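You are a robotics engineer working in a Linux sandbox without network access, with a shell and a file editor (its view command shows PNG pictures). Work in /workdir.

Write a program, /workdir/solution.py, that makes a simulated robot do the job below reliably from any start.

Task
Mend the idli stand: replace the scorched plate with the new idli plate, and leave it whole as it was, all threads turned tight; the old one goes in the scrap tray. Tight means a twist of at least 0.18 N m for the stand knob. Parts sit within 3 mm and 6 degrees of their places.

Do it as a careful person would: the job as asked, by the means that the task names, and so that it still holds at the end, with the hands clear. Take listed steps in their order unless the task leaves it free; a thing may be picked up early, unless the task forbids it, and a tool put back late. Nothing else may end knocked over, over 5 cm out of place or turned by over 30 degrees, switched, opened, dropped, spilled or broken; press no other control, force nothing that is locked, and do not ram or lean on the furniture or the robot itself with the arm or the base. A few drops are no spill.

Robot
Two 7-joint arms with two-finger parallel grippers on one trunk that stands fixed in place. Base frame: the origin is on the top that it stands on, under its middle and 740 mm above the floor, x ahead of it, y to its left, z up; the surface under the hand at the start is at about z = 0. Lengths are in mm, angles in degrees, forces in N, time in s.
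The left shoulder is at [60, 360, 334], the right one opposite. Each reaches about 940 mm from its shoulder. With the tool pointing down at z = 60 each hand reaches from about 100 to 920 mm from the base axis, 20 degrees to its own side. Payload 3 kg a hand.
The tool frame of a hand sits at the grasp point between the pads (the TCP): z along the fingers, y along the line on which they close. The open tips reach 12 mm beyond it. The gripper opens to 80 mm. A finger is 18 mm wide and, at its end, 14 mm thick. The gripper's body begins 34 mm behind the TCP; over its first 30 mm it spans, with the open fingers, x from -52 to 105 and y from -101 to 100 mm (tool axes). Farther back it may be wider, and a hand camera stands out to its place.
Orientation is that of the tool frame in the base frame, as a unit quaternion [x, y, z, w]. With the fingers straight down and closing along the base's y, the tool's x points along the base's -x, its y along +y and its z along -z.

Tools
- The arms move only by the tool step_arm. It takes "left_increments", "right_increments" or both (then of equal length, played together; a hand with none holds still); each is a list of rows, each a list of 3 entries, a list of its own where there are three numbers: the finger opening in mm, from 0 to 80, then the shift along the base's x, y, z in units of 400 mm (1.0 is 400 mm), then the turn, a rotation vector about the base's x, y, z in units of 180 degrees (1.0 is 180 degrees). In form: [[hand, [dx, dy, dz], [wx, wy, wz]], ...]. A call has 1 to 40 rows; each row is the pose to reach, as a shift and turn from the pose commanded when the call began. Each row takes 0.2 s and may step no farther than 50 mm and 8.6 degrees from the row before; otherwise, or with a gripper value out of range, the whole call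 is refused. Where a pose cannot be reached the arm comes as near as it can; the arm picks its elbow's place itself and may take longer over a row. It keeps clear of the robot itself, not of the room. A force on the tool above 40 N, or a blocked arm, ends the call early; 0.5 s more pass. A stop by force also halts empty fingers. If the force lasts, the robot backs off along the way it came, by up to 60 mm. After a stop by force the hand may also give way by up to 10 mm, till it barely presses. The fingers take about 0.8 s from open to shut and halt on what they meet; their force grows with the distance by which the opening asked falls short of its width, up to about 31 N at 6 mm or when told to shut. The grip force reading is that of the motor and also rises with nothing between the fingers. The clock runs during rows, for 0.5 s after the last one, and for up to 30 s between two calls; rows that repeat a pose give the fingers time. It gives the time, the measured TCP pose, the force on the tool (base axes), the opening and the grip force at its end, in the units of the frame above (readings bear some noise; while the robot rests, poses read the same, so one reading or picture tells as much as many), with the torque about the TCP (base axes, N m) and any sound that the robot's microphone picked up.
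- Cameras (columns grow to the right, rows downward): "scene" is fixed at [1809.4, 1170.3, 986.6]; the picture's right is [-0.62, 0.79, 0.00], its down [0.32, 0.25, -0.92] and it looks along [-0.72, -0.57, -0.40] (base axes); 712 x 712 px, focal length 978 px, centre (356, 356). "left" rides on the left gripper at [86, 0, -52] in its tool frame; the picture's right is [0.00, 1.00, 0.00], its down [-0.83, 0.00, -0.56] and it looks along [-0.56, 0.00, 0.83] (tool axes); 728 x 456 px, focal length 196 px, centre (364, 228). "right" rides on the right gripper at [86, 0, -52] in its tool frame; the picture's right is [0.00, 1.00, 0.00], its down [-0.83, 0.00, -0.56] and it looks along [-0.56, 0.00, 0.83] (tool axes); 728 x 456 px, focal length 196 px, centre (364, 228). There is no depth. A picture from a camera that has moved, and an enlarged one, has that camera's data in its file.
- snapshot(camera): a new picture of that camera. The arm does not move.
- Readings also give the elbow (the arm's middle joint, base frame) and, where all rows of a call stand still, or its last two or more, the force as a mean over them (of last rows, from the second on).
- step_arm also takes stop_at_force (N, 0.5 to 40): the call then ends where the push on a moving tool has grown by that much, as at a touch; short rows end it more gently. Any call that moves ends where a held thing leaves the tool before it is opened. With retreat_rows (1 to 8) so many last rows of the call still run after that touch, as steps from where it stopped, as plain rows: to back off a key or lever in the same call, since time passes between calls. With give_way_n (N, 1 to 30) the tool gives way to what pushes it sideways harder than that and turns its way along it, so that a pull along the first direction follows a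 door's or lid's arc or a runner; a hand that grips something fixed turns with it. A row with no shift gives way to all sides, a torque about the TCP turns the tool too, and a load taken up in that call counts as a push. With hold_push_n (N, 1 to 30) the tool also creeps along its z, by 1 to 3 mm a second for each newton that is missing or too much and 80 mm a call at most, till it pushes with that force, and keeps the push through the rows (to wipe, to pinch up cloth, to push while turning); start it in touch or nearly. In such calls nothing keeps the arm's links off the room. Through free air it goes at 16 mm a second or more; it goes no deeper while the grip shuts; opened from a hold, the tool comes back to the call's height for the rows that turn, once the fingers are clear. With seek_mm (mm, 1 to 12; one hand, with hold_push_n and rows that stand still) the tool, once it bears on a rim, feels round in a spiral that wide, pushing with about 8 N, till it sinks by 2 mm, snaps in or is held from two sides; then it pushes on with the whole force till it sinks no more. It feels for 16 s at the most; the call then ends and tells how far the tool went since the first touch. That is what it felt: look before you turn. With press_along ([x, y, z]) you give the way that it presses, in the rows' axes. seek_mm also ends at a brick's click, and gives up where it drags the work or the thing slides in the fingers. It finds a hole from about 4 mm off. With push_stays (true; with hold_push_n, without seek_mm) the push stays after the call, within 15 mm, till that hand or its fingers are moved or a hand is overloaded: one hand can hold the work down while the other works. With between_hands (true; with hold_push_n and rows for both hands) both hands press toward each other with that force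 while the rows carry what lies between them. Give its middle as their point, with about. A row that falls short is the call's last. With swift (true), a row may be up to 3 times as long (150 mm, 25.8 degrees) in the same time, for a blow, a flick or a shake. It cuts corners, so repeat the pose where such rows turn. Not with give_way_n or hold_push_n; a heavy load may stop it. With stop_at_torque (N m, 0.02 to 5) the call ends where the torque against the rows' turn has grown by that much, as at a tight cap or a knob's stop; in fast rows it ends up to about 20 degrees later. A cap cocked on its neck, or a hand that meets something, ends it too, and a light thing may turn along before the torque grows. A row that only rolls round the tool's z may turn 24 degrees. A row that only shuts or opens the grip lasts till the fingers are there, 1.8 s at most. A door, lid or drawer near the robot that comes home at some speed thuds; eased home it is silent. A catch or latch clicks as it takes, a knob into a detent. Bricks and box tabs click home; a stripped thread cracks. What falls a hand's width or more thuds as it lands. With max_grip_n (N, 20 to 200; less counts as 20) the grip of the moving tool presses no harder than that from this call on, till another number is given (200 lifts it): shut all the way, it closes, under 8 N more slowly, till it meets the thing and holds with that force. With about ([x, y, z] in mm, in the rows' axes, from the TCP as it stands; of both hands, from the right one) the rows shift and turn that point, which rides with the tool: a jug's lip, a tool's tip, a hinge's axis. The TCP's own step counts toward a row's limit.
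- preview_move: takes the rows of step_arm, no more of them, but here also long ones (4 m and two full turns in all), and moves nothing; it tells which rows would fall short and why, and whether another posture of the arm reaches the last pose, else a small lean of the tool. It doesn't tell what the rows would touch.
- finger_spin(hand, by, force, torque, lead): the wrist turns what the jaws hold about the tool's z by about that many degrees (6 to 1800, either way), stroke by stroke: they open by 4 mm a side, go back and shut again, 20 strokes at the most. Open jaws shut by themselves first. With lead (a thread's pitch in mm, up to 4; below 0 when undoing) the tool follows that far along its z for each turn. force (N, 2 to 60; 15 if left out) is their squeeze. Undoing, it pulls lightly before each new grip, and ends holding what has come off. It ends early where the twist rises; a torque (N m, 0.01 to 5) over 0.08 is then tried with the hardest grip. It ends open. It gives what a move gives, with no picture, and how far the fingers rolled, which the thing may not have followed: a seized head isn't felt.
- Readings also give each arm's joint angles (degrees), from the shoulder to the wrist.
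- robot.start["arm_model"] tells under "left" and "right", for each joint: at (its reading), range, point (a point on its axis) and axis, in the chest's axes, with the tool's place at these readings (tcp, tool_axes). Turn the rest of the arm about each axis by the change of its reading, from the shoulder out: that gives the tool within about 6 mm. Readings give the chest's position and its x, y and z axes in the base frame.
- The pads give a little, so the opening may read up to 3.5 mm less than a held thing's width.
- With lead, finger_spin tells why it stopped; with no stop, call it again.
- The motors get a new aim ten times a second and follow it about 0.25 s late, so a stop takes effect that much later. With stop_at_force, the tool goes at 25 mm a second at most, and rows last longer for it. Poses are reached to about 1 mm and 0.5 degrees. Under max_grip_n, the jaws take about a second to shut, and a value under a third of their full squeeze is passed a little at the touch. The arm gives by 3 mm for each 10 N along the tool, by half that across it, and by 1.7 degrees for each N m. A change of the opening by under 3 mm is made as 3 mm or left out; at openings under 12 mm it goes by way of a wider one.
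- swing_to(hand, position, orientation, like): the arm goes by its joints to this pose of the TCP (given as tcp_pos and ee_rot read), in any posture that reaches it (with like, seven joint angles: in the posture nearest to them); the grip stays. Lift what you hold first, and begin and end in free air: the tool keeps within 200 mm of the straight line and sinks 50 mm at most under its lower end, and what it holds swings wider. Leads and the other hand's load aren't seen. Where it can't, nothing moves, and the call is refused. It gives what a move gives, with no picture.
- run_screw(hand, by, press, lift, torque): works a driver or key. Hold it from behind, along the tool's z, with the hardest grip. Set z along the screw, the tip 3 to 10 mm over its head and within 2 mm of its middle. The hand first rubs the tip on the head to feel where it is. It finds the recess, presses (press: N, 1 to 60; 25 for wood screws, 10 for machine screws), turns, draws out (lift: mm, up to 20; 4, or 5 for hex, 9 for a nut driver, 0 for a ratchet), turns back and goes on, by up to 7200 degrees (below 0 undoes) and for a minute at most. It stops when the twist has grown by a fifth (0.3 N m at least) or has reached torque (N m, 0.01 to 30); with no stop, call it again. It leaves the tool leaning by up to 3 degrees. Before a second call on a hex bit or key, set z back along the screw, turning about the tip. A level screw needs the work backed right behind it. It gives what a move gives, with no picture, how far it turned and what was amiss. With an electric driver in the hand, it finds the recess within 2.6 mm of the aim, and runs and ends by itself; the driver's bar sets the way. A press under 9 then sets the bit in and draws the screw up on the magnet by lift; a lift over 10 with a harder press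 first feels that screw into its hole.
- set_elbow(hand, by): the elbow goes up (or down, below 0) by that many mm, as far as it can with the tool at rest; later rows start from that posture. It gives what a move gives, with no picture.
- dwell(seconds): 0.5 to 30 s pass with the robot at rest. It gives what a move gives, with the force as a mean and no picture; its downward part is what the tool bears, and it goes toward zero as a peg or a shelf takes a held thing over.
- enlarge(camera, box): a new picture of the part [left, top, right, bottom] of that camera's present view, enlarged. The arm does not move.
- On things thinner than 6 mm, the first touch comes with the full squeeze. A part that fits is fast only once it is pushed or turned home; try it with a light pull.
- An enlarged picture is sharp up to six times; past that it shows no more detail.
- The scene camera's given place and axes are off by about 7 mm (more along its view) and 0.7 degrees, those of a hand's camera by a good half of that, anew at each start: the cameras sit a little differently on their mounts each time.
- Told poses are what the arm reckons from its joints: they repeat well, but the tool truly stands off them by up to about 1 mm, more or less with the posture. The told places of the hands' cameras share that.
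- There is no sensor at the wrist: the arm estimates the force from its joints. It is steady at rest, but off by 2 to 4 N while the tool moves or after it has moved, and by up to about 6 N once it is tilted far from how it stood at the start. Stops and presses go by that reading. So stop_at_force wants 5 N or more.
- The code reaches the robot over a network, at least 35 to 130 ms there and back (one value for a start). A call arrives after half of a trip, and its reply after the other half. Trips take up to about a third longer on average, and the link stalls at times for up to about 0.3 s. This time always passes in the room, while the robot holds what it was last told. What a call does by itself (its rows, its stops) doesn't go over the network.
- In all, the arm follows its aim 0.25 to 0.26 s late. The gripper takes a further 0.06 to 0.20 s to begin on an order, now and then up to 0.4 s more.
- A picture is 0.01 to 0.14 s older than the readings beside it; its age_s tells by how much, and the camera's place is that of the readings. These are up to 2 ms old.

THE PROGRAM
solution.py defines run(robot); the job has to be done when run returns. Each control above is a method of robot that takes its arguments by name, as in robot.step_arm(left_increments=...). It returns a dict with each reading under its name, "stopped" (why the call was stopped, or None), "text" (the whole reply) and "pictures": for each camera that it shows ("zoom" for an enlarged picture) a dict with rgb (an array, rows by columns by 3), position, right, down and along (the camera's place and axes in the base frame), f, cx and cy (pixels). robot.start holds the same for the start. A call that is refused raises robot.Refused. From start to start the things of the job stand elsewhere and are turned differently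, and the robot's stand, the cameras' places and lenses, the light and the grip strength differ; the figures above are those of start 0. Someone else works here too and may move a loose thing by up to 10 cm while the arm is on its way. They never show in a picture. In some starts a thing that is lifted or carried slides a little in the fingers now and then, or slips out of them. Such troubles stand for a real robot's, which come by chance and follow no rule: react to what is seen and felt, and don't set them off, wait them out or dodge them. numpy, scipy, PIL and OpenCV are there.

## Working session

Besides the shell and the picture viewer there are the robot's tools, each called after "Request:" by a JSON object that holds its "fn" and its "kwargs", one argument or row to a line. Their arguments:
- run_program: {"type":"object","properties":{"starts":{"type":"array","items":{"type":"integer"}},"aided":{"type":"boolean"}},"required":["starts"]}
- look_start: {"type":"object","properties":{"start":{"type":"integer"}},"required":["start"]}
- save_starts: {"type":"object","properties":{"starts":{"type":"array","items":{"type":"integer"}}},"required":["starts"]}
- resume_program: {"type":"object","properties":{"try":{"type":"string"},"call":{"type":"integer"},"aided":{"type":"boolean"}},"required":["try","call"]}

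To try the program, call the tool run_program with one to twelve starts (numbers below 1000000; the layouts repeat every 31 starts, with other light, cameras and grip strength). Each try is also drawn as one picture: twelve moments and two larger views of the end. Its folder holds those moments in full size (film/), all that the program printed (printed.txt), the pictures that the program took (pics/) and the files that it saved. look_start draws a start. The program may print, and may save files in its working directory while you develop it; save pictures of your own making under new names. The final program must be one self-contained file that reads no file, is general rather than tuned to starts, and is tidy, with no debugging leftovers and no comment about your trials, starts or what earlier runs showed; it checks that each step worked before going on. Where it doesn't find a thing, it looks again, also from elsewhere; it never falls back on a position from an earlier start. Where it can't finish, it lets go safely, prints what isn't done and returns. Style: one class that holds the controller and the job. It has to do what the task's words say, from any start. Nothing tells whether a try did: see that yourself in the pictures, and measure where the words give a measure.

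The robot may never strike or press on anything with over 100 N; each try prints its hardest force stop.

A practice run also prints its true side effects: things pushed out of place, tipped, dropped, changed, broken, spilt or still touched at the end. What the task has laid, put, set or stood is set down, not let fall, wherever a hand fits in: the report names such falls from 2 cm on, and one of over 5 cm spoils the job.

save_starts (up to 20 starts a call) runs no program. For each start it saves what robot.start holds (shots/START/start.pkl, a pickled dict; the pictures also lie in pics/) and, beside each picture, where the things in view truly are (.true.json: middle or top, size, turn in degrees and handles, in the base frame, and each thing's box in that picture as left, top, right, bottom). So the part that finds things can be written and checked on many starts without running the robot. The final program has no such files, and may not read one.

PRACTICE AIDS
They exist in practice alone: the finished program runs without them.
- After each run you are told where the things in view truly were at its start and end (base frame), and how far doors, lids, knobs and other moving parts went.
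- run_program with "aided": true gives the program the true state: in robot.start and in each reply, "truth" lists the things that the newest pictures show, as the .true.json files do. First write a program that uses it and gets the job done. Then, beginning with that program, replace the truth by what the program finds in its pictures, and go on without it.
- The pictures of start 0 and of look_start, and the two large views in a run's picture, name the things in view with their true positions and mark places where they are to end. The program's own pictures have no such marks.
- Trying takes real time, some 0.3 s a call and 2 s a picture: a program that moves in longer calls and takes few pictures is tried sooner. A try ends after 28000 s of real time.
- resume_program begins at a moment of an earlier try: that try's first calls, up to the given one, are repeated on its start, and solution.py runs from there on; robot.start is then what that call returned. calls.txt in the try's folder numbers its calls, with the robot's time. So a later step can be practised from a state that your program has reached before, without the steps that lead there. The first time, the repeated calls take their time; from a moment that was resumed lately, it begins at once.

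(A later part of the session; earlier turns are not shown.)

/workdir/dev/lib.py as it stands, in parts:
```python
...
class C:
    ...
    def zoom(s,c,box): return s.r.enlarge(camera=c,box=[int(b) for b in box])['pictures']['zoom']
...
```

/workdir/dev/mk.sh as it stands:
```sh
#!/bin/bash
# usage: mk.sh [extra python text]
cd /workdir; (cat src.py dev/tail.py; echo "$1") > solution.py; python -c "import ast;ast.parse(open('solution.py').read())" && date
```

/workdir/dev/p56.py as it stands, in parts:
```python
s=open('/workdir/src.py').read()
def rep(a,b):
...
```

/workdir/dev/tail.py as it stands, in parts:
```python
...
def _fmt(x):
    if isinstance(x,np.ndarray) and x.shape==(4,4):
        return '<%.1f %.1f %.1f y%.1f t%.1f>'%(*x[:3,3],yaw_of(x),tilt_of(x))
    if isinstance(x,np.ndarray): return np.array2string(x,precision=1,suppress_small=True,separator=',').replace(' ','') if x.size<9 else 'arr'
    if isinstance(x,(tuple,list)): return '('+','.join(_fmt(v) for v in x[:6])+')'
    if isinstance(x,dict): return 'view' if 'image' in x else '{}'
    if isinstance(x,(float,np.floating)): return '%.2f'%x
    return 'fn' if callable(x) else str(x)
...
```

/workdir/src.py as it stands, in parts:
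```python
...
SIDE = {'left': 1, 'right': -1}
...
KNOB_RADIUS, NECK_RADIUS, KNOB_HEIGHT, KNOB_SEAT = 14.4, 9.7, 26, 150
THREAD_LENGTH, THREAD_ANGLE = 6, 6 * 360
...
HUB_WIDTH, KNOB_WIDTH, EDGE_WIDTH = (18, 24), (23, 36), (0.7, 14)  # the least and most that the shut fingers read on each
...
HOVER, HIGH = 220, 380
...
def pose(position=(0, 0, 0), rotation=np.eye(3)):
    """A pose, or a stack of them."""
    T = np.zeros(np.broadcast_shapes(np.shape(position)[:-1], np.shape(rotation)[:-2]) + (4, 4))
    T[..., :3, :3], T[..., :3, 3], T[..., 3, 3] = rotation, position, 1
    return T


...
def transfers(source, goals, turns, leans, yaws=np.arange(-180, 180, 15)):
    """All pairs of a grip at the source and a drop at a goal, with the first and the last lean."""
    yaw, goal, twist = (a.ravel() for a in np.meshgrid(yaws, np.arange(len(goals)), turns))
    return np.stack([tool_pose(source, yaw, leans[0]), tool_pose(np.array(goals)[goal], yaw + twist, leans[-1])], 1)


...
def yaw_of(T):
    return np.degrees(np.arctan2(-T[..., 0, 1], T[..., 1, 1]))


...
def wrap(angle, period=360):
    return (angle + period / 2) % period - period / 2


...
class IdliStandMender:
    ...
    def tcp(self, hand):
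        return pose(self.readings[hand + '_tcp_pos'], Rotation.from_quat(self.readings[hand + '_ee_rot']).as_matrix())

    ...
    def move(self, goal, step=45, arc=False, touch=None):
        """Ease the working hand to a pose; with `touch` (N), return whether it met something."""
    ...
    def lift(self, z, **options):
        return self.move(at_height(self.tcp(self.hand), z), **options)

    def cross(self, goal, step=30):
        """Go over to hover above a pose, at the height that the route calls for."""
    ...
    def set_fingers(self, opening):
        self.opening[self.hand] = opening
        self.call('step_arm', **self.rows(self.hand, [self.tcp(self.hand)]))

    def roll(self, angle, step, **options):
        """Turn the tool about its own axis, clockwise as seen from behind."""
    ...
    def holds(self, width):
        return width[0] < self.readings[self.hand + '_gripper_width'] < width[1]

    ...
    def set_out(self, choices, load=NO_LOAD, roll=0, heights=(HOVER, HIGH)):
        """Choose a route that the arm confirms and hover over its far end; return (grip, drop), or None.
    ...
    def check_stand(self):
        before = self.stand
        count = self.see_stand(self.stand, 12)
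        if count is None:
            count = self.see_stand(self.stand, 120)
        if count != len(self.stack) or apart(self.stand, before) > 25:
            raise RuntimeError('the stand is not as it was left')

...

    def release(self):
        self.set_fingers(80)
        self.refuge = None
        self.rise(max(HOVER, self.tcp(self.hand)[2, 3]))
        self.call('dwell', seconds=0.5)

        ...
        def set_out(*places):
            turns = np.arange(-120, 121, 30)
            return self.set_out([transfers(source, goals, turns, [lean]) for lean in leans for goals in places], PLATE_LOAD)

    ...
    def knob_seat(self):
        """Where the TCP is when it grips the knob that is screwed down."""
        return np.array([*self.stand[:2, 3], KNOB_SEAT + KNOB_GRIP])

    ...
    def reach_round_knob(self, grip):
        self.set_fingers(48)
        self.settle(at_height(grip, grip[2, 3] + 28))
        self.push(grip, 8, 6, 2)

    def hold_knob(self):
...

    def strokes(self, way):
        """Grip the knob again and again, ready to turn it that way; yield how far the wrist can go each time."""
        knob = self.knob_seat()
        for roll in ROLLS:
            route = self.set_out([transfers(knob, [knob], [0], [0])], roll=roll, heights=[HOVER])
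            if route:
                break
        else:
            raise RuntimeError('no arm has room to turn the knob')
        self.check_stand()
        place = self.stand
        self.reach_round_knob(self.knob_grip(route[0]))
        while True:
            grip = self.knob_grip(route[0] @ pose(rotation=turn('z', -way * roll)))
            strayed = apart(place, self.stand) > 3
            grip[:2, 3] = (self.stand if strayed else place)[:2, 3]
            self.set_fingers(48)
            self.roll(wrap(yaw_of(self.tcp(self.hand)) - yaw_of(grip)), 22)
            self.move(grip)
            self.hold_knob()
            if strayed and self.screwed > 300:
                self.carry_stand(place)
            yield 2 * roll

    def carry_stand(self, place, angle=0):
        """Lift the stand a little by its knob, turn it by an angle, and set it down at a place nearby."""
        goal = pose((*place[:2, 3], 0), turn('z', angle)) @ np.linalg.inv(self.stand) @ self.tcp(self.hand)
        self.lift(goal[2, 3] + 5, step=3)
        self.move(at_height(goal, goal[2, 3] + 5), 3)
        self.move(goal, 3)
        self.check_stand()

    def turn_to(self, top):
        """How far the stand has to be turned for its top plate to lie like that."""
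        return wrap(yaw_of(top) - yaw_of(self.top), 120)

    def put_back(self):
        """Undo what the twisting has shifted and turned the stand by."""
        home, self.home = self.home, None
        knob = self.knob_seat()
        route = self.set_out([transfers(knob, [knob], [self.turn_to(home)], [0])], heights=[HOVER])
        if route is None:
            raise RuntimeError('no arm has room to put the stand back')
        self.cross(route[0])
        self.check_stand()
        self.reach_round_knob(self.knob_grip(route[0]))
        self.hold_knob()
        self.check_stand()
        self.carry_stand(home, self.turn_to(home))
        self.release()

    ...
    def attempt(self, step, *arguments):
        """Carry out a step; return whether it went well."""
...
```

```bash
cd /workdir && grep -n -A60 -m1 ' W ' runs/062_start329/log.txt | cut -c1-220; echo; grep -v ' twist ' runs/062_start323/log.txt | grep -B6 -A22 -m1 '> flip' | cut -c1-260
```

```text
205: 726 1037.4 . W step_arm <178.5 151.4 165.9 y30.4 t179.5> [ 49  12  27 133  -9  37  53] [0.3, -0.1, 1.5] [([179.0, 152.0, 82.0], -71.0)]
206- 729 1038.7 . W step_arm <178.2 149.8 213.1 y29.4 t179.6> [ 48   6  29 131  -4  43  50] [1.4, 0.3, 0.9] [([179.0, 152.0, 82.0], -71.0)]
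207- 731 1039.8 TRUTH stand foot [179, 152, 82] y-71 t0 | idli plate [178, 152, 39] y-73 t0 | idli plate [178, 152, 69] y-13 t0 | idli plate [179, 152, 99] y47 t0 | idli plate [179, 152, 129] y-13 t0 | stand knob [179, 1
208- 731 1039.8 > put_back
209- 734 1042.2 . W step_arm <178.3 149.9 380.6 y29.4 t179.6> [ 47  -7  29 118   4  68  45] [0.7, -0.5, 0.4] [([179.0, 152.0, 82.0], -71.0)]
210- 736 1044.5 . W swing_to <178.3 152.4 379.6 y96.1 t179.8> [ 72  -6   5 118   1  68 -20] [0.6, 0.6, 0.8] [([179.0, 152.0, 82.0], -71.0)]
211- 739 1046.3 . W step_arm <178.6 152.1 220.3 y96.0 t179.8> [ 70   5   7 130  -1  45 -19] [0.5, -0.6, 1.2] [([179.0, 152.0, 82.0], -71.0)]
212- 740 1047.4 . set_out r -> (<178.5 152.0 167.0 y105.0 t180.0>,<178.5 152.0 167.0 y96.1 t180.0>) [ 70   5   7 130  -1  45 -19]
213- 742 1048.4 . W step_arm <178.8 152.1 219.9 y105.0 t179.9> [ 70   5   7 130  -1  45 -28] [-0.4, -1.6, 0.4] [([179.0, 152.0, 82.0], -71.0)]
214- 744 1049.5 . see_stand r -> 4 <178.4 151.6 108.0 y16.8 t0.1> False q0.79
215- 746 1050.6 . W step_arm <178.6 152.1 219.8 y105.3 t179.9> [ 70   5   7 130  -1  45 -28] [-0.1, -0.7, 0.3] [([179.0, 152.0, 82.0], -71.0)]
216- 749 1052.5 . W step_arm <178.7 151.4 195.0 y104.8 t179.7> [ 70   8   7 131  -2  42 -26] [1.1, 0.2, 1.3] [([179.0, 152.0, 82.0], -71.0)]
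217- 752 1054.3 . W step_arm <178.8 151.3 195.1 y104.8 t179.9> [ 69   7   8 132  -1  41 -27] [1.1, -0.3, 2.3] [([179.0, 152.0, 82.0], -71.0)]
218- 755 1056.2 . W step_arm <177.9 152.1 194.8 y105.3 t179.9> [ 69   8   8 131  -1  41 -27] [1.4, -1.0, 1.6] [([179.0, 152.0, 82.0], -71.0)]
219- 757 1058.2 . W step_arm <179.0 151.7 167.1 y105.3 t179.9> [ 75  10   2 132   0  37 -28] [0.5, 0.7, 1.5] [([179.0, 152.0, 82.0], -71.0)]
220- 759 1059.4 . W step_arm <178.9 151.7 167.3 y105.0 t179.9> [ 75  10   2 132   0  37 -28] [0.1, -0.3, 1.7] [([179.0, 152.0, 82.0], -71.0)]
221- 760 1059.4 . see_stand r -> 4 <178.4 151.9 108.0 y16.7 t0.1> False q0.67
222- 762 1060.8 . W step_arm <178.7 150.8 169.6 y104.8 t179.9> [ 75  10   2 132   0  38 -28] [0.2, 0.7, -6.5] [([179.0, 151.0, 84.0], -71.0)]
223- 764 1062.2 . W step_arm <177.7 146.4 174.8 y96.3 t179.8> [ 75   9   2 133   0  38 -19] [-0.2, -0.4, -7.3] [([178.0, 146.0, 90.0], -80.0)]
224- 766 1063.6 . W step_arm <178.3 145.3 167.4 y95.8 t179.9> [ 75  10   2 134   0  37 -19] [0.3, -0.3, -8.2] [([178.0, 145.0, 82.0], -80.0)]
225- 767 1063.6 . see_stand r -> 4 <178.0 145.4 108.0 y7.6 t0.1> False q0.70
226- 769 1065.0 . W step_arm <177.9 145.4 167.5 y95.8 t179.7> [ 75  10   2 134   0  37 -19] [0.2, -0.8, 0.8] [([178.0, 145.0, 82.0], -80.0)]
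227- 772 1066.2 . W step_arm <178.5 145.6 220.3 y95.8 t179.7> [ 75   4   2 132   0  44 -19] [0.0, -0.6, 0.5] [([178.0, 145.0, 82.0], -80.0)]
228- 774 1067.3 TRUTH stand foot [178, 145, 82] y-80 t0 | idli plate [178, 146, 39] y-82 t0 | idli plate [178, 146, 69] y-22 t0 | idli plate [178, 146, 99] y37 t0 | idli plate [178, 146, 129] y-22 t0 | stand knob [178, 1
229- 774 1067.3 > inspect
230- 777 1069.9 . W step_arm <178.5 145.5 380.3 y95.8 t179.7> [ 73  -7   4 119   1  67 -20] [0.7, 0.2, 0.7] [([178.0, 145.0, 82.0], -80.0)]
231- 779 1073.6 . W swing_to <157.2 108.7 380.0 y-119.8 t145.9> [  78  -27    1  150  -24   26 -143] [1.2, 0.0, 2.6] [([178.0, 145.0, 82.0], -80.0)]
232- 781 1074.7 . see_stand r -> 4 <178.1 145.4 107.9 y7.6 t0.3> False q0.89
233- 783 1079.1 . W swing_to <238.6 -73.7 379.2 y60.1 t146.2> [ 55 -16   3 127   0 103  -2] [0.3, 0.6, 0.7] [([178.0, 145.0, 82.0], -80.0)]
234- 786 1080.3 . see_lying r scorched plate 110 -> <217.8 -110.1 4.6 y-45.4 t0.2> q0.88
235- 787 1080.3 TRUTH stand foot [178, 145, 82] y-80 t0 | idli plate [178, 146, 39] y-82 t0 | idli plate [178, 146, 69] y-22 t0 | idli plate [178, 146, 99] y37 t0 | idli plate [178, 146, 129] y-22 t0 | stand knob [178, 1
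236- 789 1084.6 W swing_to <279.9 -740.3 480.0 y-60.2 t179.7> [-58 -22  -2 120   0  82   1] [-0.6, -1.1, 0.8] [([178.0, 145.0, 82.0], -80.0)]
237- 791 1088.2 W step_arm <100.2 -1020.2 419.7 y-85.8 t179.6> [-72  20 -18  80   6  82  -4] [0.7, -0.4, 0.2] [([178.0, 145.0, 82.0], -80.0)]

  45   78.7 . calibrate r right -> None [-2.36 -0.66  0.77] [-0.23 -0.51 -0.01] <320.7 103.3 107.8 y-60.5 t0.2>
  69  117.8 . calibrate l left -> None [ 0.27 -2.19  4.79] [ 0.15 -0.04  0.61] <321.1 104.0 108.1 y-60.7 t0.0>
  69  117.8 . > search_plate (view,view,view,view)
  74  126.6 . search_tray l -> <309.0 -154.5 4.0 y-0.0 t0.0>
  75  126.6 TRUTH stand foot [321, 104, 82] y-65 t0 | idli plate [345, 268, 21] y29 t180 | idli plate [321, 104, 69] y18 t0 | idli plate [322, 104, 99] y-31 t0 | idli plate [321, 104, 129] y29 t0 | stand knob [321, 104, 163] y-64 t0 | ched plate [322, 104, 39]
  75  126.6 > shift new plate
  75  126.6 . > flip new plate
  81  146.0 . . PREVIEW right hand would fall short: row 16, 17 (row 16: the arm would meet the other arm; short by 137.0 mm and 0.0 degrees; another posture of the arm reaches the last pose)
  84  147.5 . . PREVIEW right hand would fall short: row 16, 17 (row 16: the arm would meet the other arm; short by 136.0 mm and 0.0 degrees; another posture of the arm reaches the last pose)
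  93  167.1 . . set_out l -> (<381.0 329.4 48.0 y-30.6 t136.0>,<401.5 434.5 48.0 y60.0 t136.0>) [ -6 -13   6 126 -20 105  61]
  98  174.4 . . see_lying l new plate 110 -> <345.4 268.3 41.9 y179.5 t179.2> q0.64
 101  177.8 . . see_lying l new plate 20 -> <345.1 269.0 41.9 y179.4 t179.8> q0.54
 114  199.9 . . close_on l new plate (0.70,14) -> None <324.8 235.4 133.6 y-30.6 t157.9> 1.9 28.7
 119  215.3 . . STOP step_arm left [376.2, 449.7, 100.8] F [2.1, 1.4, 0.4] M [0.09, 0.42, 0.02] w 1.9 stopped in row 10 (left hand): the force on the tool changed by as much as was asked; the commanded pose now l {}
 127  231.1 . . see_lying l new plate 90 -> <378.3 445.3 0.5 y-87.5 t0.2> q0.93
 128  231.1 TRUTH stand foot [310, 82, 82] y-61 t0 | idli plate [379, 445, 21] y2 t0 | idli plate [310, 81, 69] y22 t0 | idli plate [310, 81, 99] y-27 t0 | idli plate [310, 81, 129] y33 t0 | stand knob [310, 82, 163] y-60 t0 | ched plate [310, 81, 39] y-28 t0
 128  231.1 > loosen
 137  250.8 . set_out r -> (<321.1 104.0 167.0 y30.0 t180.0>,<321.1 104.0 167.0 y30.0 t180.0>) [ 51   6  10 129  -1  45  32]
 138  250.8 . see_stand r -> None <321.1 104.0 108.1 y-60.7 t0.0> False q0.16
 139  250.8 . see_stand r -> 4 <309.0 80.5 108.2 y-56.6 t0.3> False q0.76
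 139  250.8 . ! loosen RuntimeError('the stand is not as it was left') at ['loosen', 'strokes', 'check_stand'] <320.6 103.5 219.9 y30.0 t179.8> 80.0
 139  250.8 > recover
 148  261.1 . see_stand r -> 4 <309.4 80.6 108.1 y-56.5 t0.2> False q0.67
 149  261.1 TRUTH stand foot [310, 82, 82] y-61 t0 | idli plate [379, 445, 21] y2 t0 | idli plate [310, 81, 69] y22 t0 | idli plate [310, 81, 99] y-27 t0 | idli plate [310, 81, 129] y33 t0 | stand knob [310, 82, 163] y-60 t0 | ched plate [310, 81, 39] y-28 t0
 149  261.1 > loosen
 153  266.8 . set_out r -> (<309.4 80.5 167.0 y45.0 t180.0>,<309.4 80.5 167.0 y45.0 t180.0>) [ 58   2   3 134   0  44  16]
 154  266.8 . see_stand r -> 4 <309.0 80.6 108.2 y-56.6 t0.2> False q0.83
 165  279.5 . see_stand r -> 4 <309.0 80.7 108.2 y-56.5 t0.1> False q0.74
 167  281.3 . see_stand r -> 4 <309.1 80.9 108.0 y-56.5 t0.1> False q0.69
```

```bash
cd /workdir && sed -n 515,560p runs/061_start329/calls.txt | tr '\n' ';'; echo; grep -n -i "moved\|someone" runs/06[12]_start329/*.txt | head; ls runs/061_start329/pics | grep png | sed -n 75,95p | tr '\n' ' '
```

```text
515 774.4 s step_arm;516 778.3 s swing_to;517 781.9 s step_arm;518 785.4 s step_arm;519 789.5 s swing_to;520 789.6 s preview_move;521 791.3 s step_arm;522 792.4 s dwell;523 792.4 s enlarge;524 794.7 s step_arm;525 795.8 s dwell;526 795.8 s enlarge;527 797.5 s step_arm;528 798.5 s dwell;529 798.6 s enlarge;530 800.1 s step_arm;531 801.1 s dwell;532 802.5 s step_arm;533 803.5 s dwell;534 804.3 s step_arm;535 805.3 s dwell;536 806.1 s step_arm;537 807.1 s step_arm;538 809.0 s step_arm;539 810.2 s step_arm;540 811.5 s step_arm;541 811.6 s preview_move;542 814.1 s step_arm;543 815.2 s dwell;544 815.5 s preview_move;545 817.7 s step_arm;546 819.5 s swing_to;547 820.6 s dwell;548 820.6 s enlarge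;549 820.9 s enlarge;550 826.0 s swing_to;551 829.6 s step_arm;552 833.1 s step_arm;553 836.2 s swing_to;554 836.2 s snapshot;555 838.3 s swing_to;556 839.3 s dwell;557 839.4 s enlarge;558 843.9 s swing_to;559 847.5 s step_arm;560 851.0 s step_arm;
507_zoom.png 510_zoom.png 520_zoom.png 527_zoom.png 530_zoom.png 533_zoom.png 546_zoom.png 549_zoom.png 564_zoom.png 575_zoom.png 578_zoom.png 581_zoom.png 601_zoom.png 602_zoom.png 607_left.png 610_zoom.png 618_zoom.png 621_zoom.png 625_zoom.png 641_zoom.png 642_zoom.png 
```

```bash
cd /workdir && cat > solution.py <<'E'
def run(robot):
    for t in robot.snapshot(camera='scene')['truth']:
        print(t['name'], t['centre'], t['yaw'])
E
```

```text
(no output)
```

Request:
{"fn": "resume_program", "kwargs": {
  "try": "061_start329",
  "call": 777,
  "aided": true
}}

```text
start 329: the program crashed; ended at 1126 s after 1 calls; force stops 0; side effects: none; picture: runs/063_start329/film.png
truly, at the start (base frame, mm): idli stand foot middle [177.0, 146.0, 82.0], turned -82.0 degrees; idli plate middle [256.0, 401.0, 21.0], turned -107.0 degrees; idli plate middle [177.0, 146.0, 69.0], turned -22.0 degrees; idli plate middle [178.0, 146.0, 99.0], turned -82.0 degrees; idli plate middle [178.0, 146.0, 129.0], turned -22.0 degrees; stand knob middle [177.0, 146.0, 163.0], turned -82.0 degrees; scorched plate middle [177.0, 146.0, 39.0], turned -82.0 degrees; scrap top [218.0, -109.0, 4.0], turned -59.0 degrees; idli stand leaflet middle [593.0, 264.0, 133.0], turned -94.0 degrees
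truly, at the end (base frame, mm): idli stand foot middle [180.0, 181.0, 82.0], turned -72.0 degrees; idli plate middle [180.0, 180.0, 39.0], turned -72.0 degrees; idli plate middle [180.0, 180.0, 69.0], turned -13.0 degrees; idli plate middle [180.0, 180.0, 99.0], turned 46.0 degrees; idli plate middle [181.0, 180.0, 129.0], turned -14.0 degrees; stand knob middle [180.0, 181.0, 163.0], turned -36.0 degrees; scorched plate middle [218.0, -110.0, 25.0], turned -75.0 degrees; scrap top [218.0, -109.0, 4.0], turned -59.0 degrees; scrap tray middle [218.0, -109.0, 14.0], turned -59.0 degrees; idli stand leaflet middle [593.0, 264.0, 133.0], turned -94.0 degrees
idli stand foot [180.0, 181.0, 82.0] -72.0
idli plate [180.0, 180.0, 39.0] -72.0
idli plate [180.0, 180.0, 69.0] -13.0
idli plate [180.0, 180.0, 99.0] 46.0
idli plate [181.0, 180.0, 129.0] -14.0
stand knob [180.0, 181.0, 163.0] -36.0
scorched plate [218.0, -110.0, 25.0] -75.0
Traceback (most recent call last):
  File "solution.py", line 3, in run
    print(t['name'], t['centre'], t['yaw'])
                     ~^^^^^^^^^^
KeyError: 'centre'
```

```bash
cd /workdir && cp src.py solution.py
```

```text
(no output)
```

```bash
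cd /workdir && ls runs/062_start329/state_*; cat > dev/hook_w2.py <<'E'
RESUME='/workdir/runs/062_start329/state_731.pkl'
def HOOK(d):
    call=d.call
    def c(control,**k):
        r=call(control,**k)
        T=d.robot.snapshot(camera='scene')['truth']
        print('W',d.readings['time_s'],control,_fmt(d.tcp(d.hand)),np.round(d.readings[d.hand+'_joint angles']).astype(int),d.readings[d.hand+'_wrist_force'],d.readings[d.hand+'_gripper_width'],[(t['centre'],t['yaw']) for t in T if 'foot' in t['name']], r.get('sound'))
        return r
    d.call=c
    d.call('dwell',seconds=0.5)
    d.hand=min(SIDE,key=lambda h:d.readings[h+'_gripper_width']); d.opening[d.hand]=0
    d.check_stand(); print(d.hand,_fmt(d.top))
    d.release(); d.attempt(d.put_back)
E
dev/mk.sh "$(cat dev/hook_w2.py)"
```

```text
runs/062_start329/state_000.pkl
runs/062_start329/state_071.pkl
runs/062_start329/state_186.pkl
runs/062_start329/state_219.pkl
runs/062_start329/state_253.pkl
runs/062_start329/state_284.pkl
runs/062_start329/state_317.pkl
runs/062_start329/state_351.pkl
runs/062_start329/state_398.pkl
runs/062_start329/state_442.pkl
runs/062_start329/state_485.pkl
runs/062_start329/state_526.pkl
runs/062_start329/state_574.pkl
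runs/062_start329/state_731.pkl
runs/062_start329/state_774.pkl
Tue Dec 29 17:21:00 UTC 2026
```

Request:
{"fn": "resume_program", "kwargs": {
  "try": "061_start329",
  "call": 765,
  "aided": true
}}

```text
start 329: the program ran to its end; ended at 1130 s after 26 calls; force stops 0; side effects: none; picture: runs/064_start329/film.png
truly, at the start (base frame, mm): idli stand foot middle [177.0, 146.0, 82.0], turned -82.0 degrees; idli plate middle [256.0, 401.0, 21.0], turned -107.0 degrees; idli plate middle [177.0, 146.0, 69.0], turned -22.0 degrees; idli plate middle [178.0, 146.0, 99.0], turned -82.0 degrees; idli plate middle [178.0, 146.0, 129.0], turned -22.0 degrees; stand knob middle [177.0, 146.0, 163.0], turned -82.0 degrees; scorched plate middle [177.0, 146.0, 39.0], turned -82.0 degrees; scrap top [218.0, -109.0, 4.0], turned -59.0 degrees; idli stand leaflet middle [593.0, 264.0, 133.0], turned -94.0 degrees
truly, at the end (base frame, mm): idli plate middle [181.0, 191.0, 39.0], turned -69.0 degrees; idli plate middle [181.0, 190.0, 69.0], turned -10.0 degrees; idli plate middle [182.0, 191.0, 99.0], turned 49.0 degrees; idli plate middle [182.0, 191.0, 129.0], turned -11.0 degrees; stand knob middle [181.0, 191.0, 163.0], turned -33.0 degrees; scorched plate middle [218.0, -110.0, 25.0], turned -75.0 degrees; scrap top [218.0, -109.0, 4.0], turned -59.0 degrees; scrap tray middle [218.0, -109.0, 14.0], turned -59.0 degrees; idli stand leaflet middle [593.0, 264.0, 133.0], turned -94.0 degrees
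W 1112.8 dwell <180.0 150.0 163.4 y0.3 t178.5> [ 53  11  24 134  -7  35  82] [0.2, 1.4, 19.2] 28.5 [([183.0, 150.0, 82.0], -71.0)] None
right <183.4 149.7 108.0 y16.7 t0.0>
W 1115.2 step_arm <180.0 150.6 166.8 y0.3 t177.9> [ 52  11  24 134  -7  34  81] [-0.8, -3.6, 8.6] 79.0 [([183.0, 163.0, 90.0], -71.0)] None
W 1116.5 step_arm <179.4 146.7 207.8 y-0.2 t178.9> [ 52   6  25 133  -3  41  79] [-0.2, -0.4, 0.8] 79.5 [] None
W 1117.8 dwell <179.8 147.0 207.9 y-0.2 t178.9> [ 52   6  25 133  -3  42  79] [-0.3, -0.4, 0.9] 79.5 [] None
W 1120.1 step_arm <179.3 146.5 380.7 y-0.2 t178.9> [ 50  -8  25 120   4  66  74] [0.2, 0.3, 1.1] 79.5 [] None
W 1123.1 swing_to <183.4 149.4 380.0 y96.0 t179.9> [ 68  -6   8 118   1  68 -20] [0.4, -2.4, 0.3] 79.5 [] None
W 1125.0 step_arm <183.1 149.6 219.6 y95.9 t179.9> [ 67   5  10 131  -1  44 -19] [1.5, 0.4, 1.2] 79.5 [] None
W 1126.1 dwell <183.1 149.6 220.1 y95.9 t179.9> [ 67   5  10 131  -1  44 -19] [1.7, 0.3, 1.2] 79.5 [] None
W 1127.1 step_arm <183.4 150.2 219.9 y105.1 t179.9> [ 66   5  10 131  -2  45 -28] [-0.7, -0.9, 1.1] 79.5 [] None
W 1128.2 dwell <183.5 150.2 219.8 y105.0 t179.9> [ 66   5  10 131  -1  45 -28] [-0.8, -0.9, 1.2] 79.5 [] None
put back: the stand is not as it was left
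```

```bash
cd /workdir && cp src.py solution.py
```

```text
(no output)
```

```bash
cd /workdir && cat > dev/hook_w3.py <<'E'
RESUME='/workdir/runs/062_start329/state_731.pkl'
def watch(d):
    call=d.call
    def c(control,**k):
        r=call(control,**k)
        T=d.robot.snapshot(camera=d.hand)['truth']
        print('W',control,_fmt(d.tcp(d.hand)),d.readings[d.hand+'_wrist_force'],d.readings[d.hand+'_moment'],d.readings[d.hand+'_gripper_width'],[(t['centre'],t['yaw'],t.get('tilt')) for t in T if 'knob' in t['name']])
        return r
    d.call=c
    d.hand='right'; d.opening[d.hand]=0
    d.call('dwell',seconds=0.5)
def HOOK(d):
    watch(d)
    d.robot.enlarge(camera='right',box=[284,300,444,400])
    for w in (33,38,44):
        d.set_fingers(w); d.robot.enlarge(camera='right',box=[284,300,444,400])
    d.robot.enlarge(camera='scene',box=[200,200,500,500])
E
dev/mk.sh "$(cat dev/hook_w3.py)"
```

```text
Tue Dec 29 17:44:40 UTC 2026
```

Request:
{"fn": "resume_program", "kwargs": {
  "try": "061_start329",
  "call": 765,
  "aided": true
}}

```text
start 329: the program ran to its end; ended at 1117 s after 13 calls; force stops 0; side effects: is knob is still touched; picture: runs/065_start329/film.png
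truly, at the start (base frame, mm): idli stand foot middle [177.0, 146.0, 82.0], turned -82.0 degrees; idli plate middle [256.0, 401.0, 21.0], turned -107.0 degrees; idli plate middle [177.0, 146.0, 69.0], turned -22.0 degrees; idli plate middle [178.0, 146.0, 99.0], turned -82.0 degrees; idli plate middle [178.0, 146.0, 129.0], turned -22.0 degrees; stand knob middle [177.0, 146.0, 163.0], turned -82.0 degrees; scorched plate middle [177.0, 146.0, 39.0], turned -82.0 degrees; scrap top [218.0, -109.0, 4.0], turned -59.0 degrees; idli stand leaflet middle [593.0, 264.0, 133.0], turned -94.0 degrees
truly, at the end (base frame, mm): idli stand foot middle [183.0, 158.0, 82.0], turned -71.0 degrees; idli plate middle [183.0, 157.0, 39.0], turned -72.0 degrees; idli plate middle [183.0, 157.0, 69.0], turned -13.0 degrees; idli plate middle [183.0, 157.0, 99.0], turned 47.0 degrees; idli plate middle [184.0, 158.0, 129.0], turned -13.0 degrees; stand knob middle [183.0, 158.0, 163.0], turned -36.0 degrees; scorched plate middle [218.0, -110.0, 25.0], turned -75.0 degrees; scrap top [218.0, -109.0, 4.0], turned -59.0 degrees; scrap tray middle [218.0, -109.0, 14.0], turned -59.0 degrees; idli stand leaflet middle [593.0, 264.0, 133.0], turned -94.0 degrees
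W dwell <180.1 150.1 163.1 y0.3 t178.5> [0.2, 1.4, 19.2] [0.1, 0.02, 0.43] 28.5 [([183.0, 150.0, 163.0], -36.0, 0)]
W step_arm <179.6 149.7 163.1 y0.3 t178.5> [0.5, -2.0, 1.7] [0.24, 0.31, 0.2] 33.3 [([183.0, 152.0, 163.0], -36.0, 0)]
W step_arm <180.0 150.1 163.0 y0.3 t178.5> [-0.8, -3.4, 1.3] [0.24, 0.2, 0.11] 38.1 [([183.0, 155.0, 163.0], -36.0, 0)]
W step_arm <179.9 150.0 162.9 y0.3 t178.5> [-0.5, -2.6, 0.4] [0.2, 0.2, 0.1] 43.7 [([183.0, 158.0, 163.0], -36.0, 0)]
```

```bash
cd /workdir && cp src.py solution.py && python - <<'E'
import cv2,glob,numpy as np
fs=sorted(glob.glob('runs/065_start329/pics/*zoom.png'))[-5:-1]; print(fs)
ims=[cv2.resize(np.uint8(255*(cv2.imread(f)/255)**0.5),(640,400)) for f in fs]
cv2.imwrite('dev/v.png',np.vstack([np.hstack(ims[:2]),np.hstack(ims[2:])]))
E
```

```text
['runs/065_start329/pics/828_zoom.png', 'runs/065_start329/pics/831_zoom.png', 'runs/065_start329/pics/834_zoom.png', 'runs/065_start329/pics/837_zoom.png']
```

View /workdir/dev/v.png

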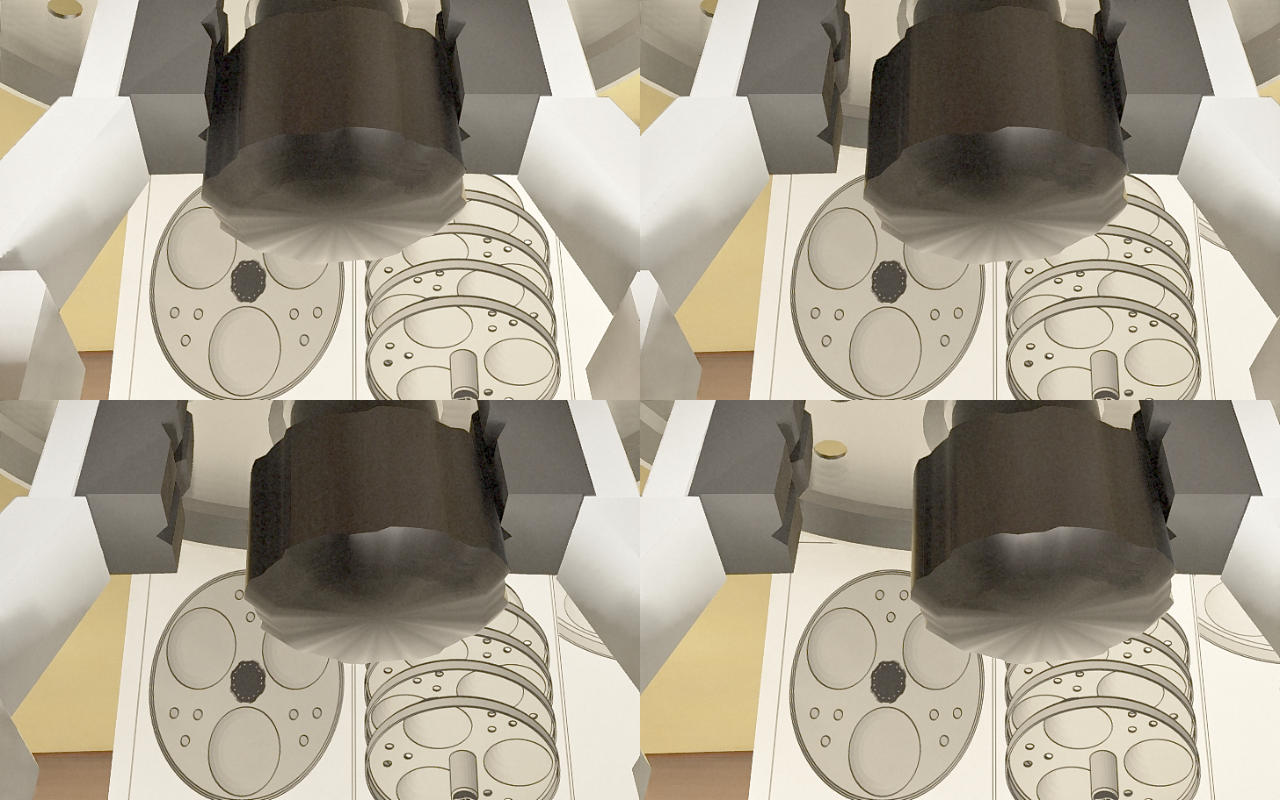

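```bash
cd /workdir && python - <<'E'
s=open('dev/hook_w3.py').read()
head=s[:s.index('def HOOK')]
open('dev/hook_head.py','w').write(head)
E
dev/mk.sh "$(cat dev/hook_head.py)
def HOOK(d):
    watch(d)
    d.set_fingers(35)
    for a in (-4,-4,-6): d.roll(a,6)
    d.set_fingers(44)
    d.release()
"
```

```text
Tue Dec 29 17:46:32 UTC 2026
```

Request:
{"fn": "resume_program", "kwargs": {
  "try": "061_start329",
  "call": 765,
  "aided": true
}}

```text
start 329: the program ran to its end; ended at 1122 s after 19 calls; force stops 0; side effects: none; picture: runs/066_start329/film.png
truly, at the start (base frame, mm): idli stand foot middle [177.0, 146.0, 82.0], turned -82.0 degrees; idli plate middle [256.0, 401.0, 21.0], turned -107.0 degrees; idli plate middle [177.0, 146.0, 69.0], turned -22.0 degrees; idli plate middle [178.0, 146.0, 99.0], turned -82.0 degrees; idli plate middle [178.0, 146.0, 129.0], turned -22.0 degrees; stand knob middle [177.0, 146.0, 163.0], turned -82.0 degrees; scorched plate middle [177.0, 146.0, 39.0], turned -82.0 degrees; scrap top [218.0, -109.0, 4.0], turned -59.0 degrees; idli stand leaflet middle [593.0, 264.0, 133.0], turned -94.0 degrees
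truly, at the end (base frame, mm): idli stand foot middle [170.0, 173.0, 82.0], turned -66.0 degrees; idli plate middle [170.0, 173.0, 39.0], turned -67.0 degrees; idli plate middle [170.0, 172.0, 69.0], turned -8.0 degrees; idli plate middle [171.0, 172.0, 99.0], turned 52.0 degrees; idli plate middle [171.0, 173.0, 129.0], turned -8.0 degrees; stand knob middle [170.0, 173.0, 163.0], turned -30.0 degrees; scorched plate middle [218.0, -110.0, 25.0], turned -75.0 degrees; scrap top [218.0, -109.0, 4.0], turned -59.0 degrees; scrap tray middle [218.0, -109.0, 14.0], turned -59.0 degrees; idli stand leaflet middle [593.0, 264.0, 133.0], turned -94.0 degrees
W dwell <180.1 150.1 163.1 y0.3 t178.5> [0.2, 1.4, 19.2] [0.1, 0.02, 0.43] 28.5 [([183.0, 150.0, 163.0], -36.0, 0)]
W step_arm <179.6 149.3 163.1 y0.3 t178.5> [-1.4, -2.1, 2.4] [0.13, 0.09, 0.2] 35.0 [([183.0, 153.0, 163.0], -36.0, 0)]
W step_arm <180.6 149.8 163.0 y3.2 t178.2> [-0.7, -0.4, 17.6] [0.46, 0.4, -0.08] 35.7 [([184.0, 154.0, 163.0], -33.0, 0)]
W step_arm <182.0 149.8 162.9 y6.9 t177.9> [2.1, 3.5, 15.2] [0.3, 0.31, -0.16] 36.0 [([184.0, 154.0, 163.0], -33.0, 0)]
W step_arm <182.2 150.6 163.0 y13.2 t178.2> [4.3, 0.9, 16.0] [0.21, 0.19, -0.07] 35.4 [([183.0, 154.0, 163.0], -31.0, 0)]
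W step_arm <182.4 150.3 162.8 y13.1 t178.0> [1.8, -1.5, 1.0] [0.14, 0.18, 0.09] 44.2 [([182.0, 158.0, 163.0], -32.0, 0)]
W step_arm <183.1 150.4 165.5 y13.1 t177.5> [0.6, -3.9, 7.3] [0.35, 0.01, -0.05] 79.4 [([179.0, 174.0, 168.0], -31.0, 6)]
W step_arm <180.3 145.9 208.7 y13.6 t178.8> [0.4, 0.1, 0.5] [0.04, 0.15, -0.08] 80.0 [([170.0, 173.0, 163.0], -30.0, 0)]
W dwell <180.3 146.1 208.6 y13.6 t178.8> [0.3, 0.1, 0.7] [0.04, 0.15, -0.08] 80.0 [([170.0, 173.0, 163.0], -30.0, 0)]
```

```bash
cd /workdir && dev/mk.sh "$(cat dev/hook_head.py)
def HOOK(d):
    watch(d)
    d.set_fingers(35)
    for z in (168,173,178,184,190,200): d.lift(z,step=5)
    d.release()
"
```

```text
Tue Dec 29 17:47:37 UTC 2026
```

Request:
{"fn": "resume_program", "kwargs": {
  "try": "061_start329",
  "call": 765,
  "aided": true
}}

```text
start 329: the program ran to its end; ended at 1125 s after 23 calls; force stops 0; side effects: none; picture: runs/067_start329/film.png
truly, at the start (base frame, mm): idli stand foot middle [177.0, 146.0, 82.0], turned -82.0 degrees; idli plate middle [256.0, 401.0, 21.0], turned -107.0 degrees; idli plate middle [177.0, 146.0, 69.0], turned -22.0 degrees; idli plate middle [178.0, 146.0, 99.0], turned -82.0 degrees; idli plate middle [178.0, 146.0, 129.0], turned -22.0 degrees; stand knob middle [177.0, 146.0, 163.0], turned -82.0 degrees; scorched plate middle [177.0, 146.0, 39.0], turned -82.0 degrees; scrap top [218.0, -109.0, 4.0], turned -59.0 degrees; idli stand leaflet middle [593.0, 264.0, 133.0], turned -94.0 degrees
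truly, at the end (base frame, mm): idli stand foot middle [182.0, 152.0, 82.0], turned -72.0 degrees; idli plate middle [183.0, 152.0, 39.0], turned -73.0 degrees; idli plate middle [183.0, 152.0, 69.0], turned -13.0 degrees; idli plate middle [183.0, 152.0, 99.0], turned 46.0 degrees; idli plate middle [183.0, 152.0, 129.0], turned -14.0 degrees; stand knob middle [182.0, 152.0, 163.0], turned -36.0 degrees; scorched plate middle [218.0, -110.0, 25.0], turned -75.0 degrees; scrap top [218.0, -109.0, 4.0], turned -59.0 degrees; scrap tray middle [218.0, -109.0, 14.0], turned -59.0 degrees; idli stand leaflet middle [593.0, 264.0, 133.0], turned -94.0 degrees
W dwell <180.1 150.1 163.1 y0.3 t178.5> [0.2, 1.4, 19.2] [0.1, 0.02, 0.43] 28.5 [([183.0, 150.0, 163.0], -36.0, 0)]
W step_arm <179.6 149.3 163.1 y0.3 t178.5> [-1.4, -2.1, 2.4] [0.13, 0.09, 0.2] 35.0 [([183.0, 153.0, 163.0], -36.0, 0)]
W step_arm <179.6 148.9 163.0 y-0.0 t178.3> [-2.6, 3.1, 8.9] [0.23, 0.01, 0.27] 36.2 [([183.0, 153.0, 163.0], -36.0, 0)]
W step_arm <180.1 147.9 168.9 y-0.2 t179.0> [0.2, 0.8, -0.9] [0.0, 0.14, 0.07] 35.8 [([183.0, 152.0, 164.0], -36.0, 1)]
W step_arm <179.4 147.1 178.5 y-0.2 t179.0> [1.0, 0.8, -0.8] [0.12, 0.19, 0.17] 35.8 [([182.0, 151.0, 164.0], -36.0, 1)]
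W step_arm <180.2 146.8 183.6 y-0.2 t179.0> [-0.3, 1.5, -1.2] [0.11, -0.07, 0.19] 35.8 [([183.0, 151.0, 164.0], -36.0, 1)]
W step_arm <180.3 146.4 190.6 y-0.2 t179.0> [1.8, 0.4, 0.6] [0.03, 0.07, 0.1] 35.4 [([182.0, 152.0, 163.0], -36.0, 0)]
W step_arm <180.2 146.2 200.2 y-0.2 t179.0> [0.1, -0.2, 0.0] [0.03, 0.09, -0.03] 35.4 [([182.0, 152.0, 163.0], -36.0, 0)]
W step_arm <179.4 146.8 199.7 y-0.2 t179.0> [0.0, 0.5, 0.6] [0.12, 0.04, 0.01] 80.0 [([182.0, 152.0, 163.0], -36.0, 0)]
W step_arm <180.2 147.1 220.0 y-0.2 t179.0> [0.4, -0.4, 0.6] [0.04, 0.01, -0.15] 80.0 [([182.0, 152.0, 163.0], -36.0, 0)]
W dwell <180.1 147.0 219.8 y-0.2 t179.1> [0.3, -0.9, -0.1] [0.08, -0.01, -0.17] 80.0 [([182.0, 152.0, 163.0], -36.0, 0)]
```

```bash
cd /workdir && cp src.py solution.py
```

```text
(no output)
```

```bash
cd /workdir && cp src.py dev/src_v14.py && cat > dev/p57.py <<'E'
s=open('/workdir/src.py').read()
def rep(a,b):
    global s
    assert s.count(a)==1,(s.count(a),a)
    s=s.replace(a,b)
rep('''    def release(self):
        self.set_fingers(80)
''','''    def release(self):
        self.leave_tight_knob()
        self.set_fingers(80)
''')
rep('''    def strokes(self, way):
''','''    def leave_tight_knob(self):
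        """After a hard twist the knob may cling to a pad: if it is held, draw the barely opened fingers up off it."""
        if self.opening[self.hand] == 0 and self.holds(KNOB_WIDTH) and (self.screwed or 0) > THREAD_ANGLE - 180:
            self.set_fingers(2 * KNOB_RADIUS + 7)
            self.lift(KNOB_SEAT + KNOB_HEIGHT + 20, step=5)

    def strokes(self, way):
''')
rep('''            self.set_fingers(48)
            self.roll(wrap(yaw_of(self.tcp(self.hand)) - yaw_of(grip)), 22)
            self.move(grip)
''','''            self.leave_tight_knob()
            self.set_fingers(48)
            self.roll(wrap(yaw_of(self.tcp(self.hand)) - yaw_of(grip)), 22)
            self.move(grip, 12)
''')
rep('''        self.move(goal, 3)
        self.check_stand()
''','''        self.move(goal, 3)
        self.stand = pose((*place[:2, 3], 0))
        self.check_stand()
''')
rep('''        """Undo what the twisting has shifted and turned the stand by."""
        home, self.home = self.home, None
        knob = self.knob_seat()
        route = self.set_out([transfers(knob, [knob], [self.turn_to(home)], [0])], heights=[HOVER])
        if route is None:
            raise RuntimeError('no arm has room to put the stand back')
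        self.cross(route[0])
        self.check_stand()
''','''        """Undo what the work has shifted and turned the stand by."""
        home, knob = self.home, self.knob_seat()
        route = self.set_out([transfers(knob, [knob], [self.turn_to(home)], [0])], heights=[HOVER])
        if route is None:
            self.home = None
            raise RuntimeError('no arm has room to put the stand back')
        self.cross(route[0])
        self.check_stand()
        self.home = None
''')
open('/workdir/src.py','w').write(s)
E
python dev/p57.py && awk 'length>128' src.py | wc -l && dev/mk.sh "$(cat dev/hook_head.py)
def HOOK(d):
    watch(d)
    d.check_stand(); d.release(); d.mend()
"
```

```text
0
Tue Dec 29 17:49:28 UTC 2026
```

Request:
{"fn": "resume_program", "kwargs": {
  "try": "061_start329",
  "call": 765,
  "aided": true
}}

```text
start 329: the program ran to its end; ended at 1175 s after 84 calls; force stops 0; side effects: none; picture: runs/068_start329/film.png
truly, at the start (base frame, mm): idli stand foot middle [177.0, 146.0, 82.0], turned -82.0 degrees; idli plate middle [256.0, 401.0, 21.0], turned -107.0 degrees; idli plate middle [177.0, 146.0, 69.0], turned -22.0 degrees; idli plate middle [178.0, 146.0, 99.0], turned -82.0 degrees; idli plate middle [178.0, 146.0, 129.0], turned -22.0 degrees; stand knob middle [177.0, 146.0, 163.0], turned -82.0 degrees; scorched plate middle [177.0, 146.0, 39.0], turned -82.0 degrees; scrap top [218.0, -109.0, 4.0], turned -59.0 degrees; idli stand leaflet middle [593.0, 264.0, 133.0], turned -94.0 degrees
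truly, at the end (base frame, mm): idli stand foot middle [178.0, 147.0, 82.0], turned -81.0 degrees; idli plate middle [178.0, 146.0, 39.0], turned -81.0 degrees; idli plate middle [178.0, 146.0, 69.0], turned -22.0 degrees; idli plate middle [178.0, 146.0, 99.0], turned 37.0 degrees; idli plate middle [178.0, 147.0, 129.0], turned -23.0 degrees; stand knob middle [178.0, 147.0, 163.0], turned -45.0 degrees; scorched plate middle [218.0, -110.0, 25.0], turned -75.0 degrees; scrap top [218.0, -109.0, 4.0], turned -59.0 degrees
ell <183.1 153.8 195.1 y105.0 t179.7> [0.8, -1.2, 0.7] [0.08, 0.07, -0.06] 47.8 [([182.0, 155.0, 163.0], -36.0, 0)]
W step_arm <182.4 154.6 195.2 y105.0 t179.8> [0.5, -1.6, 1.5] [0.13, 0.09, -0.05] 47.8 [([182.0, 155.0, 163.0], -36.0, 0)]
W dwell <182.4 154.6 195.2 y105.0 t179.8> [0.4, -1.6, 1.4] [0.13, 0.07, -0.04] 47.8 [([182.0, 155.0, 163.0], -36.0, 0)]
W step_arm <182.3 154.9 167.3 y105.0 t179.8> [0.0, -1.1, 0.9] [0.07, 0.08, 0.1] 47.8 [([182.0, 155.0, 163.0], -36.0, 0)]
W step_arm <182.1 154.8 167.3 y105.3 t179.8> [-0.8, -1.2, 0.5] [0.06, 0.07, 0.11] 28.5 [([182.0, 155.0, 163.0], -36.0, 0)]
W step_arm <182.5 154.3 168.6 y105.2 t179.8> [1.0, -0.8, -7.2] [0.11, 0.19, 0.08] 28.5 [([183.0, 154.0, 164.0], -36.0, 0)]
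W step_arm <177.5 146.4 175.1 y96.8 t179.7> [1.1, 0.4, -7.2] [-0.08, 0.21, 0.07] 28.5 [([178.0, 146.0, 171.0], -45.0, 0)]
W step_arm <177.1 146.1 167.6 y96.8 t179.7> [0.4, 0.8, -6.6] [-0.09, 0.08, 0.11] 28.5 [([177.0, 146.0, 163.0], -45.0, 0)]
W step_arm <177.0 146.0 167.7 y96.8 t179.7> [1.0, 0.3, 1.8] [-0.09, 0.22, 0.08] 35.4 [([178.0, 147.0, 163.0], -45.0, 0)]
W step_arm <176.9 146.2 195.8 y96.8 t179.7> [-0.8, -0.5, 0.5] [0.04, -0.08, 0.01] 35.4 [([178.0, 147.0, 163.0], -45.0, 0)]
W step_arm <176.9 146.3 195.8 y96.9 t179.7> [-0.8, -0.4, 0.5] [0.02, -0.08, 0.02] 79.8 [([178.0, 147.0, 163.0], -45.0, 0)]
W step_arm <176.7 145.9 220.1 y96.8 t179.7> [-1.3, -1.4, -0.2] [0.27, -0.11, 0.04] 79.8 [([178.0, 147.0, 163.0], -45.0, 0)]
W dwell <176.7 146.1 220.0 y96.8 t179.7> [-1.4, -1.2, -0.1] [0.23, -0.1, 0.03] 79.8 [([178.0, 147.0, 163.0], -45.0, 0)]
W step_arm <177.1 146.1 380.0 y96.8 t179.7> [1.4, 0.9, -0.1] [-0.16, 0.09, 0.01] 79.8 [([178.0, 147.0, 163.0], -45.0, 0)]
W swing_to <155.8 109.2 380.0 y-120.0 t146.1> [2.2, 0.1, 0.9] [0.24, 0.28, 0.03] 79.8 [([178.0, 147.0, 163.0], -45.0, 0)]
W dwell <155.9 109.2 380.0 y-120.1 t146.2> [2.3, 0.0, 0.9] [0.24, 0.28, 0.06] 79.8 [([178.0, 147.0, 163.0], -45.0, 0)]
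W swing_to <238.7 -73.4 380.5 y59.9 t145.9> [-1.2, 1.5, -0.5] [-0.38, 0.01, 0.08] 79.8 [([178.0, 147.0, 163.0], -45.0, 0)]
W dwell <238.6 -73.3 380.4 y59.9 t145.8> [-0.9, 0.8, -0.6] [-0.35, 0.02, 0.05] 79.8 [([178.0, 147.0, 163.0], -45.0, 0)]
W swing_to <280.2 -740.6 479.7 y-59.9 t179.7> [1.3, -0.5, 0.1] [0.1, 0.12, -0.01] 79.8 [([178.0, 147.0, 163.0], -45.0, 0)]
W step_arm <99.9 -1019.4 419.6 y-86.0 t179.7> [0.1, -1.5, 1.0] [0.23, 0.13, 0.09] 79.8 [([178.0, 147.0, 163.0], -45.0, 0)]
Done: the stand is mended, its knob tightened with about 0.34 N m.
```

```bash
cd /workdir && cp src.py solution.py
```

```text
(no output)
```

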